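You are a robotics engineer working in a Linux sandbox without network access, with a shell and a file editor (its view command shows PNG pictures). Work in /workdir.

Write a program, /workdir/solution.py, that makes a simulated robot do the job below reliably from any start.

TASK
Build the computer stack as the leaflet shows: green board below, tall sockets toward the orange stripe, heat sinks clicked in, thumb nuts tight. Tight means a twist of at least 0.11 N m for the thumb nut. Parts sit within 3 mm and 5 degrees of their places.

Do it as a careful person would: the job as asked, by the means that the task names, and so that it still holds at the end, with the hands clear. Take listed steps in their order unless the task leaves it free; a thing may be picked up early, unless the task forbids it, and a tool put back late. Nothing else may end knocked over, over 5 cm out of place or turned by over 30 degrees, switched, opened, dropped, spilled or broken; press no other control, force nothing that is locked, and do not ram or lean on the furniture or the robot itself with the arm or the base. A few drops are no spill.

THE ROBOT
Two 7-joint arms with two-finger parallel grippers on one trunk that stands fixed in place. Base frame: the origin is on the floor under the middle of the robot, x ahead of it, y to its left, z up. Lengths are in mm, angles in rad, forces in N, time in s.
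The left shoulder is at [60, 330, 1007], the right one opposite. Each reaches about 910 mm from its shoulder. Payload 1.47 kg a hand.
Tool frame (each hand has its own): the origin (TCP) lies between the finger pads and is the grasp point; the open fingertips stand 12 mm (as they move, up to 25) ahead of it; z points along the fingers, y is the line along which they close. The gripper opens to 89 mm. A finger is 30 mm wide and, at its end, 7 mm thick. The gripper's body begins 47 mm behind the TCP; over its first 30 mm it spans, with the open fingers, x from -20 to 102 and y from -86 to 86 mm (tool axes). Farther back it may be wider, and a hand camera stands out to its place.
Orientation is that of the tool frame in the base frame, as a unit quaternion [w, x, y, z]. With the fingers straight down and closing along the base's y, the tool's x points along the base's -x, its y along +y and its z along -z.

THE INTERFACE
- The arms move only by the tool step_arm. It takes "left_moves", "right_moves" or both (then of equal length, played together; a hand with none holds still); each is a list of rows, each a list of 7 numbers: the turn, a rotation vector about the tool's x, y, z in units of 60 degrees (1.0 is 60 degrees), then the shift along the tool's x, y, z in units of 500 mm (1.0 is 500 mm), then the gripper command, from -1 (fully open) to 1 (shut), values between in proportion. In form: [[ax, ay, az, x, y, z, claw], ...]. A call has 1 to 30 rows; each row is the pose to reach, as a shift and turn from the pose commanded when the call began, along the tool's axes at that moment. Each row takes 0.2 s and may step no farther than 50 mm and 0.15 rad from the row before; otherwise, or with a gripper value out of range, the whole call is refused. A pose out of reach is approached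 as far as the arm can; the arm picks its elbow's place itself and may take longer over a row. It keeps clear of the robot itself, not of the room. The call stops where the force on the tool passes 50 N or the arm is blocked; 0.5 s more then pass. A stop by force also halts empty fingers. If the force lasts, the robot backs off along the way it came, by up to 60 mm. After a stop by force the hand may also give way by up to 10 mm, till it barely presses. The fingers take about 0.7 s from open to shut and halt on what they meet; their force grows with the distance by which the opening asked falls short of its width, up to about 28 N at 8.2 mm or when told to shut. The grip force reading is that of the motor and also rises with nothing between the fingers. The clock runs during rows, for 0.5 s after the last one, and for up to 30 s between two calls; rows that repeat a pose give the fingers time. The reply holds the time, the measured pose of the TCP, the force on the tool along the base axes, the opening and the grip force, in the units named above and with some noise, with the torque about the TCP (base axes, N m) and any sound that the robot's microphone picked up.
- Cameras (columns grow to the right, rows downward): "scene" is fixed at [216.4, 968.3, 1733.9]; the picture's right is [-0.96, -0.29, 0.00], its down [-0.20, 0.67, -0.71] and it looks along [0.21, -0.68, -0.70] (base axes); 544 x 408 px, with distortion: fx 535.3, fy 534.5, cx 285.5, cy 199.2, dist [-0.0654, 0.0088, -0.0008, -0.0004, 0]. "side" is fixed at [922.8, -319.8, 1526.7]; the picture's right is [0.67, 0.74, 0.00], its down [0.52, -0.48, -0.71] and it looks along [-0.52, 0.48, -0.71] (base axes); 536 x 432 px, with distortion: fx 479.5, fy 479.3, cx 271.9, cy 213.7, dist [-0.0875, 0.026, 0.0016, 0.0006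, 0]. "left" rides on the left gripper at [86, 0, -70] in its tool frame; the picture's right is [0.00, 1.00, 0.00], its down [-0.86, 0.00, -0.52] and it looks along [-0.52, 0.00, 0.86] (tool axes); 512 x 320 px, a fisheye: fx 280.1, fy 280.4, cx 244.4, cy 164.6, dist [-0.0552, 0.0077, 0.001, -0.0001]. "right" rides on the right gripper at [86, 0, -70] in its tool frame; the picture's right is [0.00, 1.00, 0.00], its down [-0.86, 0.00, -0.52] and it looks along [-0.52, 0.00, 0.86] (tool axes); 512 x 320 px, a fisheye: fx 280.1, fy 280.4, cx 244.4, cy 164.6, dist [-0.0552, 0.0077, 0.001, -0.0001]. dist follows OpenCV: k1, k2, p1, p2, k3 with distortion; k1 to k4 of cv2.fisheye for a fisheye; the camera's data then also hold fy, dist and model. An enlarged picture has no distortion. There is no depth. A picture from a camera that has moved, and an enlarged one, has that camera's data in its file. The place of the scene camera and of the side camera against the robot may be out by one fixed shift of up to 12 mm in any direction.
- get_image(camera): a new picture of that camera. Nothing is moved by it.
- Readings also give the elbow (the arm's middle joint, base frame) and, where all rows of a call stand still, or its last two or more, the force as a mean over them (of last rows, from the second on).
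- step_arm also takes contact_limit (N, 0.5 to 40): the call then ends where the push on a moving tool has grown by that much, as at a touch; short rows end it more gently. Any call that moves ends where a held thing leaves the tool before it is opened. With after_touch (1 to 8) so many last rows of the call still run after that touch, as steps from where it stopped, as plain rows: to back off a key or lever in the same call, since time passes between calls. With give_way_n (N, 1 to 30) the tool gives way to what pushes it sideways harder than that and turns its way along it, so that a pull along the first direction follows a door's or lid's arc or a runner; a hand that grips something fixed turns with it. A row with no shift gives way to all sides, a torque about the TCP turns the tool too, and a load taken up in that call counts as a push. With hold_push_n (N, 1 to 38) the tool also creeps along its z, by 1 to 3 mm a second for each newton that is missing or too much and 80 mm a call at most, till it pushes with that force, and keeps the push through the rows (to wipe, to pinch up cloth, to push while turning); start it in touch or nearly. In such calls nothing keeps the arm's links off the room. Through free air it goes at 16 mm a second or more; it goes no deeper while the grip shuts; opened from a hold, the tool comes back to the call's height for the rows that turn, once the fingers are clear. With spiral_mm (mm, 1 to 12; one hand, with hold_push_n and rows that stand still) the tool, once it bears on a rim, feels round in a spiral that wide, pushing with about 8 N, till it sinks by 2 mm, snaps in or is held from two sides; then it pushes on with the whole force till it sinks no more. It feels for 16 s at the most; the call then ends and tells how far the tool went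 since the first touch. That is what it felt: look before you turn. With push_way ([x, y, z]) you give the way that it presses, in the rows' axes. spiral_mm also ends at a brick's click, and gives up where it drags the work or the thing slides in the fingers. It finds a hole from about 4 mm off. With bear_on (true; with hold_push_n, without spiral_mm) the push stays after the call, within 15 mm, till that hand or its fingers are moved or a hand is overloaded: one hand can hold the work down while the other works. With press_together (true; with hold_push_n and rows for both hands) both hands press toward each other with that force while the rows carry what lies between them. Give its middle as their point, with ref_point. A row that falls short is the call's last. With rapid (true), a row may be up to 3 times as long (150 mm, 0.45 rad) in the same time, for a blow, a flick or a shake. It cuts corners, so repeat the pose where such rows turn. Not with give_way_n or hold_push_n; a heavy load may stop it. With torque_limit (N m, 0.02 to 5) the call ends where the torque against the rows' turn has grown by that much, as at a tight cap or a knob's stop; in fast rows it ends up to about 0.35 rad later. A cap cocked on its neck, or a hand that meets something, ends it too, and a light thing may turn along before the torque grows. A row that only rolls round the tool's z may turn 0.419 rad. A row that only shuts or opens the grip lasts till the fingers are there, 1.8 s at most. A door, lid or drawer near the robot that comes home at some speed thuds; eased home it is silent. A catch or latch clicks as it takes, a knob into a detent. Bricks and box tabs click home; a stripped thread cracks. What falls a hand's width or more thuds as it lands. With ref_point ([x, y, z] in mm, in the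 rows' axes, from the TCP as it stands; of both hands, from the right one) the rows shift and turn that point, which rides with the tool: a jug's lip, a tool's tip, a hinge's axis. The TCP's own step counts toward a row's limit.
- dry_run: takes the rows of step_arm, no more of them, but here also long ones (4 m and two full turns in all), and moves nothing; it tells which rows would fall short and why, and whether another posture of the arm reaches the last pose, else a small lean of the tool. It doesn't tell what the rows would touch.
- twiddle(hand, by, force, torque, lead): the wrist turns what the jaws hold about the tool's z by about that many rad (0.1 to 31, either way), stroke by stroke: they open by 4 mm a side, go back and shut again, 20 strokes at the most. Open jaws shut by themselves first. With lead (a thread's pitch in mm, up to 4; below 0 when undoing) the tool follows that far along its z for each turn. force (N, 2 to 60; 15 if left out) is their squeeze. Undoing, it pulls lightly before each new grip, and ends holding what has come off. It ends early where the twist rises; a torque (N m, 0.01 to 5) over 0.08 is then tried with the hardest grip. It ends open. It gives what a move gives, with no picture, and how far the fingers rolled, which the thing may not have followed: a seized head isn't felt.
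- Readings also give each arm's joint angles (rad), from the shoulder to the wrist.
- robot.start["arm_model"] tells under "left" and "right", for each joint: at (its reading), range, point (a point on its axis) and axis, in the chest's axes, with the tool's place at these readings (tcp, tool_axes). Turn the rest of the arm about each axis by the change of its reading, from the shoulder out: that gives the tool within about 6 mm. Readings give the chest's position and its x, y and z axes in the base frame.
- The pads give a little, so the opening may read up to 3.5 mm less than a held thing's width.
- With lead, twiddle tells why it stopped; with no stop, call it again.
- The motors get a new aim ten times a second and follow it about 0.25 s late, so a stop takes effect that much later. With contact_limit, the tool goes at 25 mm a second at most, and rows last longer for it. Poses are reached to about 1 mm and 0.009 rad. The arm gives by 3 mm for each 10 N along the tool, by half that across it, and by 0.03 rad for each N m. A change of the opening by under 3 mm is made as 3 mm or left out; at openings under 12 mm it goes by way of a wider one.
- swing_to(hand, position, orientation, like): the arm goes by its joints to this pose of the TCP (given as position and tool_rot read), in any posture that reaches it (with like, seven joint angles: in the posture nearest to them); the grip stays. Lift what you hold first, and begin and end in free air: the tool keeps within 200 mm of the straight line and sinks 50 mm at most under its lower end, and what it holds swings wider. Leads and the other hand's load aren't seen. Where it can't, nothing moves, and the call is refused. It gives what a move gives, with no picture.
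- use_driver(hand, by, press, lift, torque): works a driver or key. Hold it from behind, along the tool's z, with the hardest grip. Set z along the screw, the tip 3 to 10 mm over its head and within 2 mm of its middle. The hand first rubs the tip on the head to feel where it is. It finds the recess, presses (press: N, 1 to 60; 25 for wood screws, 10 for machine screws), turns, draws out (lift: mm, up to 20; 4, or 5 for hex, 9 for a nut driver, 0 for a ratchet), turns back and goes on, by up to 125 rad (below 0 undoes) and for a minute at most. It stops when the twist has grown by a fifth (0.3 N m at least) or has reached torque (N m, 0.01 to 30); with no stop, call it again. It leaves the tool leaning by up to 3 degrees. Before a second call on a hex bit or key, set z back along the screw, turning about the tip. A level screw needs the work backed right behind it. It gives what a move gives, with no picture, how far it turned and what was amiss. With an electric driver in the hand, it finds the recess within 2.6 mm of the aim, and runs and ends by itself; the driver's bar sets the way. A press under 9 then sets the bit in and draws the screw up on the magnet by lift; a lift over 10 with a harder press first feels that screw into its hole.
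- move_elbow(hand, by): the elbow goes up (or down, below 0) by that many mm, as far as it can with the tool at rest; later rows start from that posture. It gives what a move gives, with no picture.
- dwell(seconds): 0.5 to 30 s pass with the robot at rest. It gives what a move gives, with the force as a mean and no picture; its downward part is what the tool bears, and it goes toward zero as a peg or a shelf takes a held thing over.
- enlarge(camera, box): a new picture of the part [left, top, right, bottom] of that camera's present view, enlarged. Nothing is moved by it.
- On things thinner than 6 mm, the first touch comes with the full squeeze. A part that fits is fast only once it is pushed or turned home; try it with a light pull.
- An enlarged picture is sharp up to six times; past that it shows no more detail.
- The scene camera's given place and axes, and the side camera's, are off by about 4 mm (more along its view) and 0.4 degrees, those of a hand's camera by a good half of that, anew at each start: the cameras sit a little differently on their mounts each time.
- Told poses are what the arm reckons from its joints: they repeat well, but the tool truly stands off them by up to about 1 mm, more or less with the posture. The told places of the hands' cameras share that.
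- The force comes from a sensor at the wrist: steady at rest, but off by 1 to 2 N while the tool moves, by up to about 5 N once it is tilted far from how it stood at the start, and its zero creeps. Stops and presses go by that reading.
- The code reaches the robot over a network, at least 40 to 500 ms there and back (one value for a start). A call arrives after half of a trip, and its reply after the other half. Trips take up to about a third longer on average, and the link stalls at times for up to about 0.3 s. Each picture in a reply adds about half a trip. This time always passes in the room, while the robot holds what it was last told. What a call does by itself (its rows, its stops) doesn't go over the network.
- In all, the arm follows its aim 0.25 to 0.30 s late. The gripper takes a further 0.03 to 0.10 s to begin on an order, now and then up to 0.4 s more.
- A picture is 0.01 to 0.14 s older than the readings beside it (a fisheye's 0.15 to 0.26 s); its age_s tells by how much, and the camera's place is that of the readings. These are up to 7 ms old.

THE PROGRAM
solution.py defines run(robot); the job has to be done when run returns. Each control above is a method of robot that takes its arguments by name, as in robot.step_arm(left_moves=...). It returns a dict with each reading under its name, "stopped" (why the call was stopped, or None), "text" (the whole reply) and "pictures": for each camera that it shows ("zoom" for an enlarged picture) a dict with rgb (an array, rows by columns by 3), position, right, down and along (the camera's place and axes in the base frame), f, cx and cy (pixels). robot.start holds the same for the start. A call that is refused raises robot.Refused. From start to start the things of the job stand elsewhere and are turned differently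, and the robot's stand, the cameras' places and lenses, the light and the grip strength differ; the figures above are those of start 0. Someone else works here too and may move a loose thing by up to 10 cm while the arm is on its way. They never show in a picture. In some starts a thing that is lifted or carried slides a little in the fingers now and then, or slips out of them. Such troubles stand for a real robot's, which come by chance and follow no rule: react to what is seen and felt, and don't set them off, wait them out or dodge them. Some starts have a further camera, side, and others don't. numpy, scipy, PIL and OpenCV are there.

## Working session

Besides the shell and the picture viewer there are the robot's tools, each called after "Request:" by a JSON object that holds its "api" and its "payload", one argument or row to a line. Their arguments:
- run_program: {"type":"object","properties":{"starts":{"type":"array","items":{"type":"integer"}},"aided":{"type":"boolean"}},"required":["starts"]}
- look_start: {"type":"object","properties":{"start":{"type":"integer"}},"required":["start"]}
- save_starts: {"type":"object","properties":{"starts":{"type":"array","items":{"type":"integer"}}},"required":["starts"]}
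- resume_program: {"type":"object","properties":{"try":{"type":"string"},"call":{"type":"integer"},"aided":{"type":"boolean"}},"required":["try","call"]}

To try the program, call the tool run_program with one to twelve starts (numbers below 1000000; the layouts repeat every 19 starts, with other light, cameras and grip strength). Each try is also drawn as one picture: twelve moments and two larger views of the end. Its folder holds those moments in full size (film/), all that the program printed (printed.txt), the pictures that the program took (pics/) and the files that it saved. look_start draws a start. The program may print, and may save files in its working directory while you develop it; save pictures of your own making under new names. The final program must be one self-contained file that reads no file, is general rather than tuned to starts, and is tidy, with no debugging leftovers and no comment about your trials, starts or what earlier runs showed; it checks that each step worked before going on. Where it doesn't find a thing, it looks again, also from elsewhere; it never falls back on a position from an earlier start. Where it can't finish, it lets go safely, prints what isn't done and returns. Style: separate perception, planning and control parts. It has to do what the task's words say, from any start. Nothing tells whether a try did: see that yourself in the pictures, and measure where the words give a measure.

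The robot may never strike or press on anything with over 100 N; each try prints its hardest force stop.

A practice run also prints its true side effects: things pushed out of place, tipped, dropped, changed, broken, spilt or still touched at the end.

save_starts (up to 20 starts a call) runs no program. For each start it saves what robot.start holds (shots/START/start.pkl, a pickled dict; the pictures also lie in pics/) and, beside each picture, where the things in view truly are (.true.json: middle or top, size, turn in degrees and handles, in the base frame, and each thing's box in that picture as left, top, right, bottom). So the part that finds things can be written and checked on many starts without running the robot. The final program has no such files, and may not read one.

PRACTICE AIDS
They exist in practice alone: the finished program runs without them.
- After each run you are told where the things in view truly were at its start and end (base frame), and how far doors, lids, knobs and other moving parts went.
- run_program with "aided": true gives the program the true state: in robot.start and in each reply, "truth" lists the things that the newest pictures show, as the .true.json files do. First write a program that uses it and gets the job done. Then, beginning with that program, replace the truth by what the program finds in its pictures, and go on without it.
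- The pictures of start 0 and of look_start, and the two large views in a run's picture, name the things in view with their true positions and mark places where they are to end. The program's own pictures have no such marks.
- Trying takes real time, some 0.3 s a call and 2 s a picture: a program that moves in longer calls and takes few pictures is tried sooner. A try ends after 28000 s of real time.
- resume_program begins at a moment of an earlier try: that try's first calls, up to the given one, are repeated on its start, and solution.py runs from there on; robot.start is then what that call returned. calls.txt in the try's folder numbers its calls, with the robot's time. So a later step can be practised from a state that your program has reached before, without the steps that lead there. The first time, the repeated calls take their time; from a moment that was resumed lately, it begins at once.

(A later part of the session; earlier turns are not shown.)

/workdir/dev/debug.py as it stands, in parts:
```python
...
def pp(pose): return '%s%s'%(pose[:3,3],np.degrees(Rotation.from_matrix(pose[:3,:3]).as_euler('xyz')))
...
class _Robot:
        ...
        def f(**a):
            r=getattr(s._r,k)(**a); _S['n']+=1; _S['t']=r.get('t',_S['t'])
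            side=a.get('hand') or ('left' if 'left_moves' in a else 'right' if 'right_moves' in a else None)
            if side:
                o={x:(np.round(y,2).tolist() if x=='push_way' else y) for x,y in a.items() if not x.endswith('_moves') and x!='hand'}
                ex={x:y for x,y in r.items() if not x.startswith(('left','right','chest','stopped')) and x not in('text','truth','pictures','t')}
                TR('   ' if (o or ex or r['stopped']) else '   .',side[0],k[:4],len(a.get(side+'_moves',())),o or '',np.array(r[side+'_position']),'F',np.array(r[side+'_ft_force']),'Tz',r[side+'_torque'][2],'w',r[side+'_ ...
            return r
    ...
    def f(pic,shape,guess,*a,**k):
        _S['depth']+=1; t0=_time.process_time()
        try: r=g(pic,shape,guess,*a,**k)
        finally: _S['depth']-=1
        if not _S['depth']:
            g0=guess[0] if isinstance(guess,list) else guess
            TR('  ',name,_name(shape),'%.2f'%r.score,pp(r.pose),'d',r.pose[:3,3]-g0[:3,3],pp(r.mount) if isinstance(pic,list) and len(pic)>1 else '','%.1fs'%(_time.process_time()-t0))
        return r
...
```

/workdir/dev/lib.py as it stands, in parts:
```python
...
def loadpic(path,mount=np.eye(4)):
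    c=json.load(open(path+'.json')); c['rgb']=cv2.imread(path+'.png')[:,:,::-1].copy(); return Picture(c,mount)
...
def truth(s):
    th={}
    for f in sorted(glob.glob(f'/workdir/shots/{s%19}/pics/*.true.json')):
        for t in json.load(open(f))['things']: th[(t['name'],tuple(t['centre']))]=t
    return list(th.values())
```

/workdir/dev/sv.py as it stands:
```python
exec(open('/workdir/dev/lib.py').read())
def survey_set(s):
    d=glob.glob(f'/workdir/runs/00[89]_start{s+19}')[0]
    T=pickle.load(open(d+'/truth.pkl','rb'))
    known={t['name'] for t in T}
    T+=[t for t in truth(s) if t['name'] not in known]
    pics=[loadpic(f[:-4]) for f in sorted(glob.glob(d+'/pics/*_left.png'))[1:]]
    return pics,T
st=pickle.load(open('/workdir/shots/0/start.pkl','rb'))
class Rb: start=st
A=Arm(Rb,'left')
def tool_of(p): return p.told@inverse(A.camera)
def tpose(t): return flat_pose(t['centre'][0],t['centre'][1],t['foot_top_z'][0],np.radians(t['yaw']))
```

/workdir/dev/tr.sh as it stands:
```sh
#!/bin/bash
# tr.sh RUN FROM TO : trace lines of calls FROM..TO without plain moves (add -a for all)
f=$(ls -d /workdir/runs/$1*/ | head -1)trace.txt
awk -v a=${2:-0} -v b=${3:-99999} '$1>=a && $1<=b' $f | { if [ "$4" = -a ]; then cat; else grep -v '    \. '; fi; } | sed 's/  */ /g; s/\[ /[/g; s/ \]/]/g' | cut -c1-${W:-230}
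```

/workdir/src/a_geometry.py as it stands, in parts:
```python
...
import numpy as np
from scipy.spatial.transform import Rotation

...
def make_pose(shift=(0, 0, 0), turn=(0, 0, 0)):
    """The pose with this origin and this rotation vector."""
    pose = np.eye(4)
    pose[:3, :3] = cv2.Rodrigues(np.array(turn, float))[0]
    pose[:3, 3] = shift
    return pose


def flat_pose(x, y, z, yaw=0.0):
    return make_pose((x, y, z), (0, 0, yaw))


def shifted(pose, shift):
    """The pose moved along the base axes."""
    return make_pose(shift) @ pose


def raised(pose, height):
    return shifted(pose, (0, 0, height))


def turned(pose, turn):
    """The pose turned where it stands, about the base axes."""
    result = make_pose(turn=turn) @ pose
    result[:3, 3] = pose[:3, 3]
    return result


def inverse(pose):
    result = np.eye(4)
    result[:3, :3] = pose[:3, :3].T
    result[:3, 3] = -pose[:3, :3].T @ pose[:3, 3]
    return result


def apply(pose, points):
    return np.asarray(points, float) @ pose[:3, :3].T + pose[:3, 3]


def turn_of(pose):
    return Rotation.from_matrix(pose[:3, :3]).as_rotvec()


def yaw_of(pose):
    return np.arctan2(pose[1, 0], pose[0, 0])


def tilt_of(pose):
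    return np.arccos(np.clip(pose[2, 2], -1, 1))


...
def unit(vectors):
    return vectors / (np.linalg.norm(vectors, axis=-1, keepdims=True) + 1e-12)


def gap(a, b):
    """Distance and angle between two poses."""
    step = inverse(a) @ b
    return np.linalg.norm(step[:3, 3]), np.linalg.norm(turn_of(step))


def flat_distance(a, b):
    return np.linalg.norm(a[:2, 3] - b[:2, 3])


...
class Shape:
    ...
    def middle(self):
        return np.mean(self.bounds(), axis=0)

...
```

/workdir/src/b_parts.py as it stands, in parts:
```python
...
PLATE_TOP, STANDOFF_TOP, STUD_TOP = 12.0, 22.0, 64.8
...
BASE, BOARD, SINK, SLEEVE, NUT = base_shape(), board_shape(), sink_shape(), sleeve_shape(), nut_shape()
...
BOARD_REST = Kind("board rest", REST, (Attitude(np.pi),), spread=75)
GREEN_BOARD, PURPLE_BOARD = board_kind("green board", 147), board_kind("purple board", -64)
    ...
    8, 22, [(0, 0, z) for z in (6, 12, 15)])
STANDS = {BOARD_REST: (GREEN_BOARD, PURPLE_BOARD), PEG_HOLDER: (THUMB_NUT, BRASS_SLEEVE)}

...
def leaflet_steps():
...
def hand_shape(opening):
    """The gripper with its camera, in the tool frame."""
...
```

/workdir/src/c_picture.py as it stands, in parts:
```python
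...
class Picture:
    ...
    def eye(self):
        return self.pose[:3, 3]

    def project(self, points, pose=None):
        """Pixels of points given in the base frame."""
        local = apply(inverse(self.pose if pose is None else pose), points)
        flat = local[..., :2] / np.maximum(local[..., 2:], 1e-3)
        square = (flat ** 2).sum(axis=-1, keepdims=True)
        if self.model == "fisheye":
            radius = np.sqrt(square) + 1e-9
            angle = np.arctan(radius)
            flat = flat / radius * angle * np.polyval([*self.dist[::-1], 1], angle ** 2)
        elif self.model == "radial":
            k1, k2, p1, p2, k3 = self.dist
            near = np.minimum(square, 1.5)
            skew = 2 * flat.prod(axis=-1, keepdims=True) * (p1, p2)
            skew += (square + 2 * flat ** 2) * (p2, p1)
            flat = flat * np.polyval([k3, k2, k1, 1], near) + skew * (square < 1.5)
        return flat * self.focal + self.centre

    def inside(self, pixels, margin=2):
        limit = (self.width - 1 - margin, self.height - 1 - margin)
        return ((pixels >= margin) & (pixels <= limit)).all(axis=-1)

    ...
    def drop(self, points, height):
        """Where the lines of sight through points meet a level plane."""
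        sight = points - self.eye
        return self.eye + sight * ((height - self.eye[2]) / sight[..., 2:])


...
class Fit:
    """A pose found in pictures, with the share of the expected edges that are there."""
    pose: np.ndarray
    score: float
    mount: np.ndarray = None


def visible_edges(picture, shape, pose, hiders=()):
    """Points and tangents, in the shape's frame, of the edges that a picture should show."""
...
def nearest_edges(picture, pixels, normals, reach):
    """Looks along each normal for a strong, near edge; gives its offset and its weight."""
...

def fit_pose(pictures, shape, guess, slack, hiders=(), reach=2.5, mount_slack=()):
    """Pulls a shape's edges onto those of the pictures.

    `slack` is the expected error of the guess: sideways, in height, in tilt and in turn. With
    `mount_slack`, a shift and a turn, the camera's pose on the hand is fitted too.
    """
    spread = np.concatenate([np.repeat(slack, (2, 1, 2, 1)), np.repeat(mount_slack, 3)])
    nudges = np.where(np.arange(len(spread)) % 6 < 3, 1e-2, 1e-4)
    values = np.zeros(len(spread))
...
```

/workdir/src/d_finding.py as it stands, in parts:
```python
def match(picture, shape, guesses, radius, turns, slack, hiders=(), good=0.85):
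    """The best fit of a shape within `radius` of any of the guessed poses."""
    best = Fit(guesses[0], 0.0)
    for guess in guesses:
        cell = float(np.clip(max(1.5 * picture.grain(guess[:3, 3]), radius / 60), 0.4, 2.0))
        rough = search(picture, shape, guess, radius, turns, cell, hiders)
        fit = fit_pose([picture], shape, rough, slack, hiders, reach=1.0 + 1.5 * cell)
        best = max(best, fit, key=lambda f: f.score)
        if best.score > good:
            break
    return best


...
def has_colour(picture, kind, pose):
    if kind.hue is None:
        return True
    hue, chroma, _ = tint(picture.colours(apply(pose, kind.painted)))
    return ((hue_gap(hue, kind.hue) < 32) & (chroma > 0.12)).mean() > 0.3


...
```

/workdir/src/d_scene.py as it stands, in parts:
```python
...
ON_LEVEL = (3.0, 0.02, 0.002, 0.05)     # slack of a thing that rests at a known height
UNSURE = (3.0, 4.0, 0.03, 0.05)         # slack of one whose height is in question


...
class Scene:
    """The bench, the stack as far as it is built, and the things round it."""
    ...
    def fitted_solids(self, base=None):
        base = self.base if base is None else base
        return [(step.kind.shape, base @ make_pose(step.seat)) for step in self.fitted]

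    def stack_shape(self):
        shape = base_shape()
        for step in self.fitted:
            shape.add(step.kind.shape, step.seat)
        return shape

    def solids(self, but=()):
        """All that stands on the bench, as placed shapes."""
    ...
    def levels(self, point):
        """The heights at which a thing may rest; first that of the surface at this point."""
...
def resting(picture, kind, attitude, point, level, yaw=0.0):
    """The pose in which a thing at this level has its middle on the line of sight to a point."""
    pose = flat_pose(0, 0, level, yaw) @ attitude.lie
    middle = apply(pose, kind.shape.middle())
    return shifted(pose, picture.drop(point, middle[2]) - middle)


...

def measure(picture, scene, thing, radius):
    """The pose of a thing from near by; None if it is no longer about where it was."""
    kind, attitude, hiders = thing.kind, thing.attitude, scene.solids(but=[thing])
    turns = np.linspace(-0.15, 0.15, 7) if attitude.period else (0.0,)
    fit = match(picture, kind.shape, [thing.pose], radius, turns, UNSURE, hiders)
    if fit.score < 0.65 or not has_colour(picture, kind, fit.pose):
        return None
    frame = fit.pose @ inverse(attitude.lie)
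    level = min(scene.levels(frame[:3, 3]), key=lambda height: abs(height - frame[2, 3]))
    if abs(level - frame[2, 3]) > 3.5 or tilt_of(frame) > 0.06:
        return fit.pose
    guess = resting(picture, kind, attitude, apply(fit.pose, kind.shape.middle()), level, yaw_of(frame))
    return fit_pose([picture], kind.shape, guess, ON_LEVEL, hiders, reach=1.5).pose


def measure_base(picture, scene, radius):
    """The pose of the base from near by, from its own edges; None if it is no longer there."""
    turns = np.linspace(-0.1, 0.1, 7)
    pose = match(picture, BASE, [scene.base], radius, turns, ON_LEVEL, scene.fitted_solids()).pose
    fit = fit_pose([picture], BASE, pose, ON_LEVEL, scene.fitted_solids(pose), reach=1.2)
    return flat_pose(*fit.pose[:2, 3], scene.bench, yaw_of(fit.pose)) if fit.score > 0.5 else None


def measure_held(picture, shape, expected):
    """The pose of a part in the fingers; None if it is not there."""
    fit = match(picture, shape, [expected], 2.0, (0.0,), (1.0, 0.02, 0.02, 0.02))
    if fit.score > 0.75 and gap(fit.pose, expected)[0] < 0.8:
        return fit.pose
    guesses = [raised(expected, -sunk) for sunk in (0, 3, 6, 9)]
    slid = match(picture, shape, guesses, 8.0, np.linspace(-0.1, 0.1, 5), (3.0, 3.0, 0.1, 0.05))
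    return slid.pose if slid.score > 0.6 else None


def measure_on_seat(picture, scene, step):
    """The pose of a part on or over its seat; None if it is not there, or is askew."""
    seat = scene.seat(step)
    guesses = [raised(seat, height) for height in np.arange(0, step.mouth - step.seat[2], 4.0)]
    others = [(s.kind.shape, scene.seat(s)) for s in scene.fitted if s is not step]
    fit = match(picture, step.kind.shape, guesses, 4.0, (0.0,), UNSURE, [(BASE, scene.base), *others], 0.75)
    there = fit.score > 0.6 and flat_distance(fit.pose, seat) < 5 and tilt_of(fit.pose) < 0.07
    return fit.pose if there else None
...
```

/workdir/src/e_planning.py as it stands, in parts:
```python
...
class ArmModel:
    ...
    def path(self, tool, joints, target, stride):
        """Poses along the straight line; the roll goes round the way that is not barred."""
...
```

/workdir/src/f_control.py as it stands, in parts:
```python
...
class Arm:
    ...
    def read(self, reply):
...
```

```bash
cd /workdir && grep -h "heard" runs/01[2-7]_start*/trace.txt | sed 's/  */ /g; s/\[ /[/g' | cut -c1-200; dev/tr.sh 017_start1 112 128 | cut -c1-170;  dev/tr.sh 017_start4 140 156 | cut -c1-170
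```

```text
 111 176.0 l step 8 {'hold_push_n': 28} [433.1 105. 805.5] F [-10.1 5.6 27.4] w 0.0 q7 -0.2 {'heard': 'snap'}
 288 449.6 l step 8 {'hold_push_n': 28} [432.6 105.7 836.8] F [-10.6 5.7 28. ] w 0.0 q7 -0.2 {'heard': 'snap'}
 122 166.1 l step 8 {'hold_push_n': 28} [539.6 1.2 805.4] F [-9.7 8.9 27.5] Tz -0.02 w 0.0 q7 -1.4 {'heard': 'snap'}
 139 220.3 r step 8 {'hold_push_n': 28} [524.1 56.8 806.4] F [-9.7 -8.5 28.1] Tz -0.03 w 0.0 q7 -0.7 {'heard': 'snap'}
 118 177.2 l step 8 {'hold_push_n': 28} [598.4 106.1 805.9] F [-11.9 4.5 27.6] Tz 0.0 w 0.0 q7 -0.1 {'heard': 'snap'}
 348 505.8 l step 8 {'hold_push_n': 28} [595. 105.2 837.6] F [-12.4 6.2 27.8] Tz -0.04 w 0.0 q7 -0.2 {'heard': 'snap'}
 114 155.0 l step 5 {'contact_limit': 6} [537.4 -0.8 799.3] F [-0.9 1. 3.9] Tz 0.03 w 28.1 q7 -1.4 
 114 155.0 load in goal [0.21 -0.35 0.19][-0.08 -0.21 -0.]
 114 155.0 load in goal [0.21 -0.35 0.19][-0.08 -0.21 -0.]
 116 158.0 > seen_height lower heat sink
 117 158.0 match SINK 0.99 [538.72 0.77 765.81][-0.07 0.04 -122.16] d [0.86 -1.05 0.47] 0.0s
 117 158.0 < seen_height 0.5
 117 158.0 > click lower heat sink 
 121 163.9 l step 4 {'contact_limit': 4} [539.2 1.6 807.1] F [0.3 0.2 0.8] Tz 0.01 w 0.0 q7 -1.4 stopped in row 4 (left hand): TOUCH 
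 122 166.1 l step 8 {'hold_push_n': 28} [539.6 1.2 805.4] F [-9.7 8.9 27.5] Tz -0.02 w 0.0 q7 -1.4 {'heard': 'snap'}
 125 170.0 > seen_height lower heat sink
 126 170.0 match SINK 0.97 [538.7 0.89 764.95][-0.14 -0.06 -121.9] d [0.83 -0.93 -0.39] 0.0s
 126 170.0 < seen_height -0.4
 126 170.0 > fit_part sleeve 1
 126 170.0 > fitting sleeve 1 
 126 170.0 < fitting L cost 1.2 tip (0, 0, 18) at [529.63 -148.98 790.84][179.99 0. -30.] -> [537.65 -43.97 806.44][180. 0. -31.88]
 126 170.0 > take 
 140 199.4 r step 4 {'contact_limit': 6} [605.2 -17.3 798.3] F [-0.2 -0.3 0.8] Tz 0.0 w 27.9 q7 1.1 stopped in row 4 (right hand): TOUCH 
 140 199.4 load in goal [0.74 -0.47 1.92][-0.35 -0.02 -0.16]
 140 199.4 load in goal [0.74 -0.47 1.92][-0.35 -0.02 -0.16]
 142 202.0 > seen_height lower heat sink
 143 202.0 match SINK 0.75 [604.86 -17.43 764.21][0.01 -0.07 127.63] d [2.96 -4.82 1.99] 0.0s
 143 202.0 < seen_height inf
 143 202.0 > click lower heat sink 
 154 217.3 r step 6 {'contact_limit': 4} [604.4 -14.2 809.6] F [0.7 -0.1 4.2] Tz -0.01 w 0.0 q7 1.1 stopped in row 3 (right hand): TOUCH 
 155 219.5 r step 8 {'hold_push_n': 28} [607.6 -14.1 809.2] F [-8.1 -5.5 27.7] Tz -0.08 w 0.0 q7 1.1 
 156 221.8 r step 8 {'hold_push_n': 36} [607.9 -13.8 809.2] F [-12.4 -7.4 35.8] Tz -0.11 w 0.0 q7 1.1 
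```

```bash
cd /workdir && cp -r src /workdir/dev/src_v1 && python3 - <<'EOF'
import re
p='src/d_scene.py'; s=open(p).read()
a=s.index('def measure(picture'); 
s=s[:a]+'''def measure(picture, scene, thing, radius):
    """The pose of a thing from near by; None if it is no longer about where it was."""
    kind, attitude, hiders = thing.kind, thing.attitude, scene.solids(but=[thing])
    turns = np.linspace(-0.15, 0.15, 7) if attitude.period else (0.0,)
    fit = match(picture, kind.shape, [thing.pose], radius, turns, UNSURE, hiders)
    twins = [other for other in BOARDS if other is not kind and other.shape is kind.shape]
    if fit.score < 0.65 or any(has_colour(picture, twin, fit.pose) for twin in twins):
        return None
    frame = fit.pose @ inverse(attitude.lie)
    level = min(scene.levels(frame[:3, 3]), key=lambda height: abs(height - frame[2, 3]))
    if abs(level - frame[2, 3]) > 4.5 or tilt_of(frame) > 0.06:
        return fit.pose
    guess = resting(picture, kind, attitude, apply(fit.pose, kind.shape.middle()), level, yaw_of(frame))
    flat = fit_pose([picture], kind.shape, guess, ON_LEVEL, hiders, reach=1.5)
    return flat.pose if flat.score > 0.7 * fit.score else fit.pose


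def measure_base(picture, scene, radius):
    """The pose of the base from near by; None if the stack is no longer about where it was."""
    turns = np.linspace(-0.1, 0.1, 7)
    stack = match(picture, scene.stack_shape(), [scene.base], radius, turns, (3.0, 1.0, 0.002, 0.05))
    if stack.score < 0.5:
        return None
    top = apply(stack.pose, (0, 0, STANDOFF_TOP))
    guess = flat_pose(*picture.drop(top, scene.bench + STANDOFF_TOP)[:2], scene.bench, yaw_of(stack.pose))
    return refined(picture, BASE, guess, scene.fitted_solids(guess))


def refined(picture, shape, guess, hiders):
    """The pose of a level piece of the stack, which has only a little play in it."""
    fit = fit_pose([picture], shape, guess, (0.7, 0.02, 0.002, 0.015), hiders, reach=1.2)
    return flat_pose(*fit.pose[:2, 3], guess[2, 3], yaw_of(fit.pose)) if fit.score > 0.5 else guess


def measure_held(picture, shape, expected, hiders):
    """The pose of a part in the fingers; None if it is not there."""
    fit = match(picture, shape, [expected], 2.0, (0.0,), (1.0, 0.02, 0.02, 0.02), hiders)
    if fit.score > 0.75 and gap(fit.pose, expected)[0] < 0.8:
        return fit.pose
    guesses = [raised(expected, -sunk) for sunk in (0, 3, 6, 9)]
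    slid = match(picture, shape, guesses, 8.0, np.linspace(-0.1, 0.1, 5), (3.0, 3.0, 0.1, 0.05), hiders)
    return slid.pose if slid.score > 0.6 else None


def measure_on_seat(picture, scene, step):
    """The pose of a part that is in line with its seat; None if there is no such part."""
    seat = scene.seat(step)
    others = [(BASE, scene.base), *((s.kind.shape, scene.seat(s)) for s in scene.fitted if s is not step)]
    best = Fit(seat, 0.0)
    for height in np.arange(0, step.mouth - step.seat[2] + 1, 2.5):
        fit = fit_pose([picture], step.kind.shape, raised(seat, height), IN_LINE, others, reach=2.0)
        if fit.score > best.score + 0.05 and flat_distance(fit.pose, seat) < 1.5:
            best = fit
        if best.score > 0.9:
            break
    return best.pose if best.score > 0.65 and tilt_of(best.pose) < 0.07 else None


def fit_mount(pictures, scene):
    """The pose of the base and the camera's correction that bring all the views to agree."""
    turns, shape = np.linspace(-0.06, 0.06, 5), scene.stack_shape()
    seen = [match(picture, shape, [scene.base], 12.0, turns, UNSURE) for picture in pictures]
    pictures = [picture for picture, fit in zip(pictures, seen) if fit.score > 0.45]
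    if len(pictures) < 3:
        return Fit(scene.base, 0.0)
    mean = np.mean([fit.pose for fit in seen if fit.score > 0.45], axis=0)
    fit = Fit(flat_pose(*mean[:2, 3], scene.bench, yaw_of(mean)), 0.0, np.eye(4))
    for reach in (7.0, 3.5, 2.0):
        step = fit_pose(pictures, shape, fit.pose, (3.0, 0.002, 0.0002, 0.03), (), reach, (3.0, 0.006))
        fit = Fit(flat_pose(*step.pose[:2, 3], scene.bench, yaw_of(step.pose)), step.score,
                  fit.mount @ step.mount)
        for picture in pictures:
            picture.pose = picture.pose @ step.mount
    return fit


'''
s=s.replace('''UNSURE = (3.0, 4.0, 0.03, 0.05)         # slack of one whose height is in question
''','''UNSURE = (3.0, 4.0, 0.03, 0.05)         # of one whose height is in question
IN_LINE = (0.1, 3.0, 0.02, 0.01)        # of one that its seat guides
''')
open(p,'w').write(s)

p='src/b_parts.py'; s=open(p).read()
s=s.replace('''STANDS = {BOARD_REST: (GREEN_BOARD, PURPLE_BOARD),''','''BOARDS = (GREEN_BOARD, PURPLE_BOARD)
STANDS = {BOARD_REST: BOARDS,''')
open(p,'w').write(s)
EOF
cat > dev/cal.py <<'EOF'
exec(open('/workdir/dev/sv.py').read())
import re,time
for run,calls,fit in (('017_start4',(15,40),0),('017_start4',(87,115),1),('017_start12',(13,45),0),('017_start12',(87,118),1),('017_start9',(14,42),0),('017_start1',(15,42),0),('017_start1',(155,185),3)):
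    d='/workdir/runs/'+run
    fs=[f[:-4] for f in sorted(glob.glob(d+'/pics/*_zoom.png'))]
    cl=[l.split() for l in open(d+'/calls.txt')]
    # calibration pictures: zooms with moves between them
    idx=[int(os.path.basename(f)[:3]) for f in fs]
    sel=[f for f,i in zip(fs,idx) if calls[0]+5<i<calls[1] and i-1 not in idx and i+1 not in idx][:6]
    pics=[loadpic(f) for f in sel]
    for p in pics: p.hand=[(hand_shape(88.8),tool_of(p))]
    s=int(run.split('start')[1]); b=[t for t in truth(s) if 'base' in t['name']][0]
    sc=Scene(740.); sc.base=flat_pose(*b['centre'][:2],740,np.radians(b['yaw'])); sc.fitted=leaflet_steps()[:fit]
    t0=time.process_time(); f=fit_mount(pics,sc)
    print(run,[os.path.basename(x)[:3] for x in sel],'%.2f'%f.score,pp(f.pose),'true',b['centre'][:2],b['yaw'],'mount',pp(f.mount),'%.1fs'%(time.process_time()-t0))
    sc.base=f.pose
    print('    ',*[np.round((measure_base(p,sc,6.)[:2,3]-f.pose[:2,3]),1) for p in pics])
EOF
python3 dev/cal.py
```

```text
017_start4 ['025', '027', '030', '032', '035'] 0.72 [601.52 -10.04 740.  ] [  0.     0.   128.11] true [601.0, -10.0] 128.0 mount [0.41 2.55 2.61] [-0.01 -0.01 -0.1 ] 0.9s
     [-0.1  0.4] [-0.4 -0.6] [0.  0.1] [ 0.5 -0.3] [-0.6 -0.2]
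017_start4 ['102', '110', '114'] 0.69 [602.13 -10.11 740.  ] [  0.     0.   129.61] true [601.0, -10.0] 128.0 mount [-2.83  3.84 -0.4 ] [ 0.55  1.01 -0.91] 1.2s
     [ 0.3 -1.1] [-0.1  0.1] [-0.4  0.1]
017_start12 ['022', '027', '029', '033', '038', '041'] 0.77 [522.27  55.64 740.  ] [  0.     0.   -96.21] true [522.0, 56.0] -96.0 mount [ 0.59 -2.04  2.05] [ 0.23 -0.16  0.25] 1.1s
     [-0.1 -0. ] [0.1 0.1] [-0.2 -0.1] [0. 0.] [-0. -0.] [0.1 0. ]
017_start12 ['104', '113', '116'] 0.62 [523.33  56.22 740.  ] [  0.     0.   -96.93] true [522.0, 56.0] -96.0 mount [ 3.09 -2.69 -1.74] [-0.18 -0.93  0.46] 1.2s
     [-0.7 -0.8] [-0.1  0.2] [0.6 0.1]
017_start9 ['023', '025', '028', '030', '035', '037'] 0.77 [596.79 107.19 740.  ] [  0.     0.   142.14] true [597.0, 108.0] 142.0 mount [-1.72  1.18 -0.53] [-0.14 -0.35 -0.18] 1.1s
     [0.1 0.2] [-0.1  0. ] [-0.   0.1] [-0.1  0. ] [ 0.2 -0.1] [-0.1 -0.1]
017_start1 ['024', '029', '031', '033', '037', '039'] 0.77 [537.8    1.86 740.  ] [   0.      0.   -121.82] true [538.0, 2.0] -122.0 mount [0.98 1.56 0.64] [ 0.19  0.09 -0.08] 1.1s
     [ 0.1 -0. ] [-0.2  0.4] [ 0.1 -0.2] [-0.1  0.1] [0.2 0.3] [-0.2 -0.1]Traceback (most recent call last):
  File "/workdir/dev/cal.py", line 15, in <module>
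    print(run,[os.path.basename(x)[:3] for x in sel],'%.2f'%f.score,pp(f.pose),'true',b['centre'][:2],b['yaw'],'mount',pp(f.mount),'%.1fs'%(time.process_time()-t0))
                                                                                                                       ~~^^^^^^^^^
  File "<string>", line 20, in pp
TypeError: 'NoneType' object is not subscriptable
```

```bash
cd /workdir && python3 - <<'EOF'
p='src/d_scene.py'; s=open(p).read()
a=s.index('def fit_mount(')
s=s[:a]+'''def fit_mount(pictures, scene):
    """The pose of the base and the camera's correction that bring all the views to agree."""
    shape = scene.stack_shape()
    middle = make_pose(shape.edges[:, 0].mean(axis=0))
    fits = [(picture.pose, match(picture, shape, [scene.base], 12.0, np.linspace(-0.06, 0.06, 5), UNSURE))
            for picture in pictures]
    sightings = [(camera, fit.pose @ middle) for camera, fit in fits if fit.score > 0.45]

    def poses(values):
        return scene.base @ flat_pose(*values[:2], 0, values[2]), make_pose(values[3:6], values[6:])

    def errors(values):
        base, mount = poses(values)
        rows = [values[3:6] / 2.0, values[6:] / 0.004]
        for camera, seen in sightings:
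            pose = camera @ mount @ inverse(camera) @ seen
            shift, sight = (pose - base @ middle)[:3, 3], unit(pose[:3, 3] - camera[:3, 3])
            rows += [(shift - 0.7 * sight * (shift @ sight)) / 0.35,
                     turn_of(pose @ inverse(base)) / (0.008, 0.008, 0.003)]
        return np.concatenate(rows)

    result = least_squares(errors, np.zeros(9), loss="soft_l1", f_scale=2.0, x_scale="jac")
    agreeing = np.abs(result.fun[6:].reshape(-1, 6)).max(axis=1, initial=0) < 5
    return poses(result.x) if agreeing.sum() >= max(3, len(sightings) - 1) else None


'''
open(p,'w').write(s)
p='src/a_geometry.py'; s=open(p).read()
s=s.replace('from scipy.spatial.transform import Rotation','from scipy.optimize import least_squares\nfrom scipy.spatial.transform import Rotation')
open(p,'w').write(s)
p='src/c_picture.py'; s=open(p).read()
a=s.index('def fit_pose('); b=s.index('def match(')
s=s[:a]+'''def fit_pose(picture, shape, guess, slack, hiders=(), reach=2.5):
    """Pulls a shape's edges onto those of a picture.

    `slack` is the expected error of the guess: sideways, in height, in tilt and in turn.
    """
    spread, nudges = np.repeat(slack, (2, 1, 2, 1)), np.repeat((1e-2, 1e-4), 3)
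    values, grain = np.zeros(6), picture.grain(guess[:3, 3])

    def pose_of(v):
        return shifted(turned(guess, v[3:]), v[:3])

    def pixels_of(points, v):
        return picture.project(apply(pose_of(v), points))

    for span in np.geomspace(reach, 0.5, 7):
        points, tangents = visible_edges(picture, shape, pose_of(values), hiders)
        pixels = pixels_of(points, values)
        ways = pixels_of(points + 0.1 * tangents, values) - pixels
        keep = picture.inside(pixels, 4) & (np.linalg.norm(ways, axis=1) * grain > 0.02)
        if keep.sum() < 8:
            return Fit(guess, 0.0)
        points, pixels, normals = points[keep], pixels[keep], unit(ways[keep])[:, ::-1] * (-1, 1)
        window = max(span / grain, 2.0)
        errors, strength = nearest_edges(picture, pixels, normals, window)
        slopes = np.stack([((pixels_of(points, values + nudge) - pixels) * normals).sum(axis=1) / size
                           for nudge, size in zip(np.diag(nudges), nudges)], axis=1)
        weights = strength / (1 + (2.5 * errors / window) ** 2) / (window * 0.75) ** 2
        values += np.linalg.solve(np.diag(spread ** -2) + slopes.T @ (slopes * weights[:, None]),
                                  slopes.T @ (errors * weights) - values / spread ** 2)
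    hits = (strength > 0.3) & (np.abs(errors) < max(0.35 / grain, 1.0))
    return Fit(pose_of(values), float(hits.mean()))


'''+s[b:]
s=s.replace('fit_pose([picture], ','fit_pose(picture, ').replace('''    score: float
    mount: np.ndarray = None
''','''    score: float
''').replace('''    def project(self, points, pose=None):''','''    def project(self, points, pose=None):''')
open(p,'w').write(s)
for p in('src/d_scene.py','src/g_job.py'):
    s=open(p).read(); s=s.replace('fit_pose([picture], ','fit_pose(picture, '); open(p,'w').write(s)
EOF
cat > dev/cal.py <<'EOF'
exec(open('/workdir/dev/sv.py').read())
import re,time
for run,calls,fit in (('017_start4',(20,40),0),('017_start4',(100,125),1),('017_start12',(18,45),0),('017_start12',(100,128),1),('017_start9',(19,42),0),('017_start1',(20,42),0),('017_start1',(168,195),3)):
    d='/workdir/runs/'+run
    fs=[f[:-4] for f in sorted(glob.glob(d+'/pics/*_zoom.png'))]
    idx=[int(os.path.basename(f)[:3]) for f in fs]
    s=int(run.split('start')[1]); b=[t for t in truth(s) if 'base' in t['name']][0]
    sel=[f for f,i in zip(fs,idx) if calls[0]<i<calls[1]]
    pics=[loadpic(f) for f in sel]
    keep=[np.linalg.norm(tool_of(p)[:2,3]-b['centre'][:2])<70 and 860<tool_of(p)[2,3]<1055 for p in pics]
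    sel=[f for f,k in zip(sel,keep) if k]; pics=[f for f,k in zip(pics,keep) if k]
    for p in pics: p.hand=[(hand_shape(88.8),tool_of(p))]
    sc=Scene(740.); sc.base=flat_pose(*b['centre'][:2],740,np.radians(b['yaw'])); sc.fitted=leaflet_steps()[:fit]
    t0=time.process_time(); f=fit_mount(pics,sc)
    if f is None: print(run,sel,'NONE'); continue
    print(run,[os.path.basename(x)[:3] for x in sel],pp(f[0]),'true',b['centre'][:2],b['yaw'],'mount',pp(f[1]),'%.1fs'%(time.process_time()-t0))
    sc.base=f[0]
    for p in pics: p.pose=p.pose@f[1]
    print('    ',*[np.round((measure_base(p,sc,6.)[:2,3]-f[0][:2,3]),1) for p in pics])
EOF
python3 dev/cal.py
```

```text
017_start4 ['025', '027', '030', '032', '035'] [601.31 -10.07 740.  ] [  0.     0.   128.07] true [601.0, -10.0] 128.0 mount [-0.05  2.34  3.24] [-0.08  0.12 -0.03] 0.5s
     [0.1 0.3] [-0.3 -0.5] [0.  0.3] [ 0.4 -0. ] [-0.2 -0.1]
017_start4 ['110', '114', '117', '119', '124'] [600.93  -9.43 740.  ] [  0.     0.   128.24] true [601.0, -10.0] 128.0 mount [-0.    0.59 -0.6 ] [0.05 0.13 0.06] 0.7s
     [-0.7  0.4] [ 0.1 -0.2] [-0.3  0.2] [-0.2 -0.1] [ 0.2 -0. ]
017_start12 ['022', '027', '029', '033', '038', '041'] [522.39  55.64 740.  ] [  0.    0.  -96.1] true [522.0, 56.0] -96.0 mount [ 0.44 -2.03  1.63] [ 0.24 -0.12  0.11] 0.6s
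     [-0.2  0.1] [0.2 0. ] [-0.2 -0.1] [-0.1 -0. ] [ 0.1 -0. ] [-0.  -0.1]
017_start12 ['113', '116', '120', '125', '127'] [524.43  56.19 740.  ] [  0.     0.   -96.33] true [522.0, 56.0] -96.0 mount [ 0.   -1.86 -1.61] [-0.2   0.08  0.01] 0.7s
     [-0.2  0.3] [-0.4  0.1] [0.2 0.5] [-0.1  0.6] [-0.6  0.4]
017_start9 ['023', '025', '028', '030', '035', '037'] [596.78 107.22 740.  ] [  0.     0.   142.07] true [597.0, 108.0] 142.0 mount [-2.02  1.12 -0.27] [-0.16 -0.27 -0.08] 0.6s
     [0.1 0. ] [-0.2  0.1] [-0.1  0.1] [-0.3 -0. ] [ 0.  -0.1] [-0.  -0.1]
017_start1 ['024', '029', '031', '033', '037', '039'] [537.71   1.92 740.  ] [   0.      0.   -121.91] true [538.0, 2.0] -122.0 mount [1.   1.37 0.26] [ 0.15  0.09 -0.02] 0.5s
     [0.2 0. ] [-0.1  0.2] [ 0.2 -0.4] [-0.1  0. ] [ 0.2 -0. ] [-0.3 -0.1]
017_start1 ['169', '190', '193'] [539.3    2.56 740.  ] [   0.      0.   -121.57] true [538.0, 2.0] -122.0 mount [-0.68  0.17  0.85] [-0.12  0.03 -0.32] 0.8s
     [-0.   0.8] [-0.5  0.8] [-0.  -0.3]Traceback (most recent call last):
  File "<stdin>", line 35, in <module>
ValueError: substring not found
```

```bash
cd /workdir && python3 - <<'EOF'
p='src/c_picture.py'; s=open(p).read()
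a=s.index('def fit_pose(')
s=s[:a]+'''def fit_pose(picture, shape, guess, slack, hiders=(), reach=2.5):
    """Pulls a shape's edges onto those of a picture.

    `slack` is the expected error of the guess: sideways, in height, in tilt and in turn.
    """
    spread, nudges = np.repeat(slack, (2, 1, 2, 1)), np.repeat((1e-2, 1e-4), 3)
    values, grain = np.zeros(6), picture.grain(guess[:3, 3])

    def pose_of(v):
        return shifted(turned(guess, v[3:]), v[:3])

    def pixels_of(points, v):
        return picture.project(apply(pose_of(v), points))

    for span in np.geomspace(reach, 0.5, 7):
        points, tangents = visible_edges(picture, shape, pose_of(values), hiders)
        pixels = pixels_of(points, values)
        ways = pixels_of(points + 0.1 * tangents, values) - pixels
        keep = picture.inside(pixels, 4) & (np.linalg.norm(ways, axis=1) * grain > 0.02)
        if keep.sum() < 8:
            return Fit(guess, 0.0)
        points, pixels, normals = points[keep], pixels[keep], unit(ways[keep])[:, ::-1] * (-1, 1)
        window = max(span / grain, 2.0)
        errors, strength = nearest_edges(picture, pixels, normals, window)
        slopes = np.stack([((pixels_of(points, values + nudge) - pixels) * normals).sum(axis=1) / size
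                           for nudge, size in zip(np.diag(nudges), nudges)], axis=1)
        weights = strength / (1 + (2.5 * errors / window) ** 2) / (window * 0.75) ** 2
        values += np.linalg.solve(np.diag(spread ** -2) + slopes.T @ (slopes * weights[:, None]),
                                  slopes.T @ (errors * weights) - values / spread ** 2)
    hits = (strength > 0.3) & (np.abs(errors) < max(0.35 / grain, 1.0))
    return Fit(pose_of(values), float(hits.mean()))


'''
s=s.replace('''    score: float
    mount: np.ndarray = None
''','''    score: float
''')
open(p,'w').write(s)
for p in('src/d_scene.py','src/g_job.py','src/d_finding.py'):
    s=open(p).read(); s=s.replace('fit_pose([picture], ','fit_pose(picture, '); open(p,'w').write(s)
EOF
python3 dev/cal.py | cut -c1-150 | head -4; head -20 src/d_finding.py
```

```text
017_start4 ['025', '027', '030', '032', '035'] [601.31 -10.07 740.  ] [  0.     0.   128.07] true [601.0, -10.0] 128.0 mount [-0.05  2.34  3.24] [-0.0
     [0.1 0.3] [-0.3 -0.5] [0.  0.3] [ 0.4 -0. ] [-0.2 -0.1]
017_start4 ['110', '114', '117', '119', '124'] [600.93  -9.43 740.  ] [  0.     0.   128.24] true [601.0, -10.0] 128.0 mount [-0.    0.59 -0.6 ] [0.05
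     [-0.7  0.4] [ 0.1 -0.2] [-0.3  0.2] [-0.2 -0.1] [ 0.2 -0. ]
def match(picture, shape, guesses, radius, turns, slack, hiders=(), good=0.85):
    """The best fit of a shape within `radius` of any of the guessed poses."""
    best = Fit(guesses[0], 0.0)
    for guess in guesses:
        cell = float(np.clip(max(1.5 * picture.grain(guess[:3, 3]), radius / 60), 0.4, 2.0))
        rough = search(picture, shape, guess, radius, turns, cell, hiders)
        fit = fit_pose(picture, shape, rough, slack, hiders, reach=1.0 + 1.5 * cell)
        best = max(best, fit, key=lambda f: f.score)
        if best.score > good:
            break
    return best


# ======================================================================================
# Perception: finding things on the bench
# ======================================================================================

def tint(rgb, grey=(128, 128, 128)):
    """Hue in degrees, chroma and lightness, against a colour that counts as grey."""
    light = np.log(np.asarray(rgb, np.float32) + 8) - np.log(np.asarray(grey, np.float32) + 8)
```

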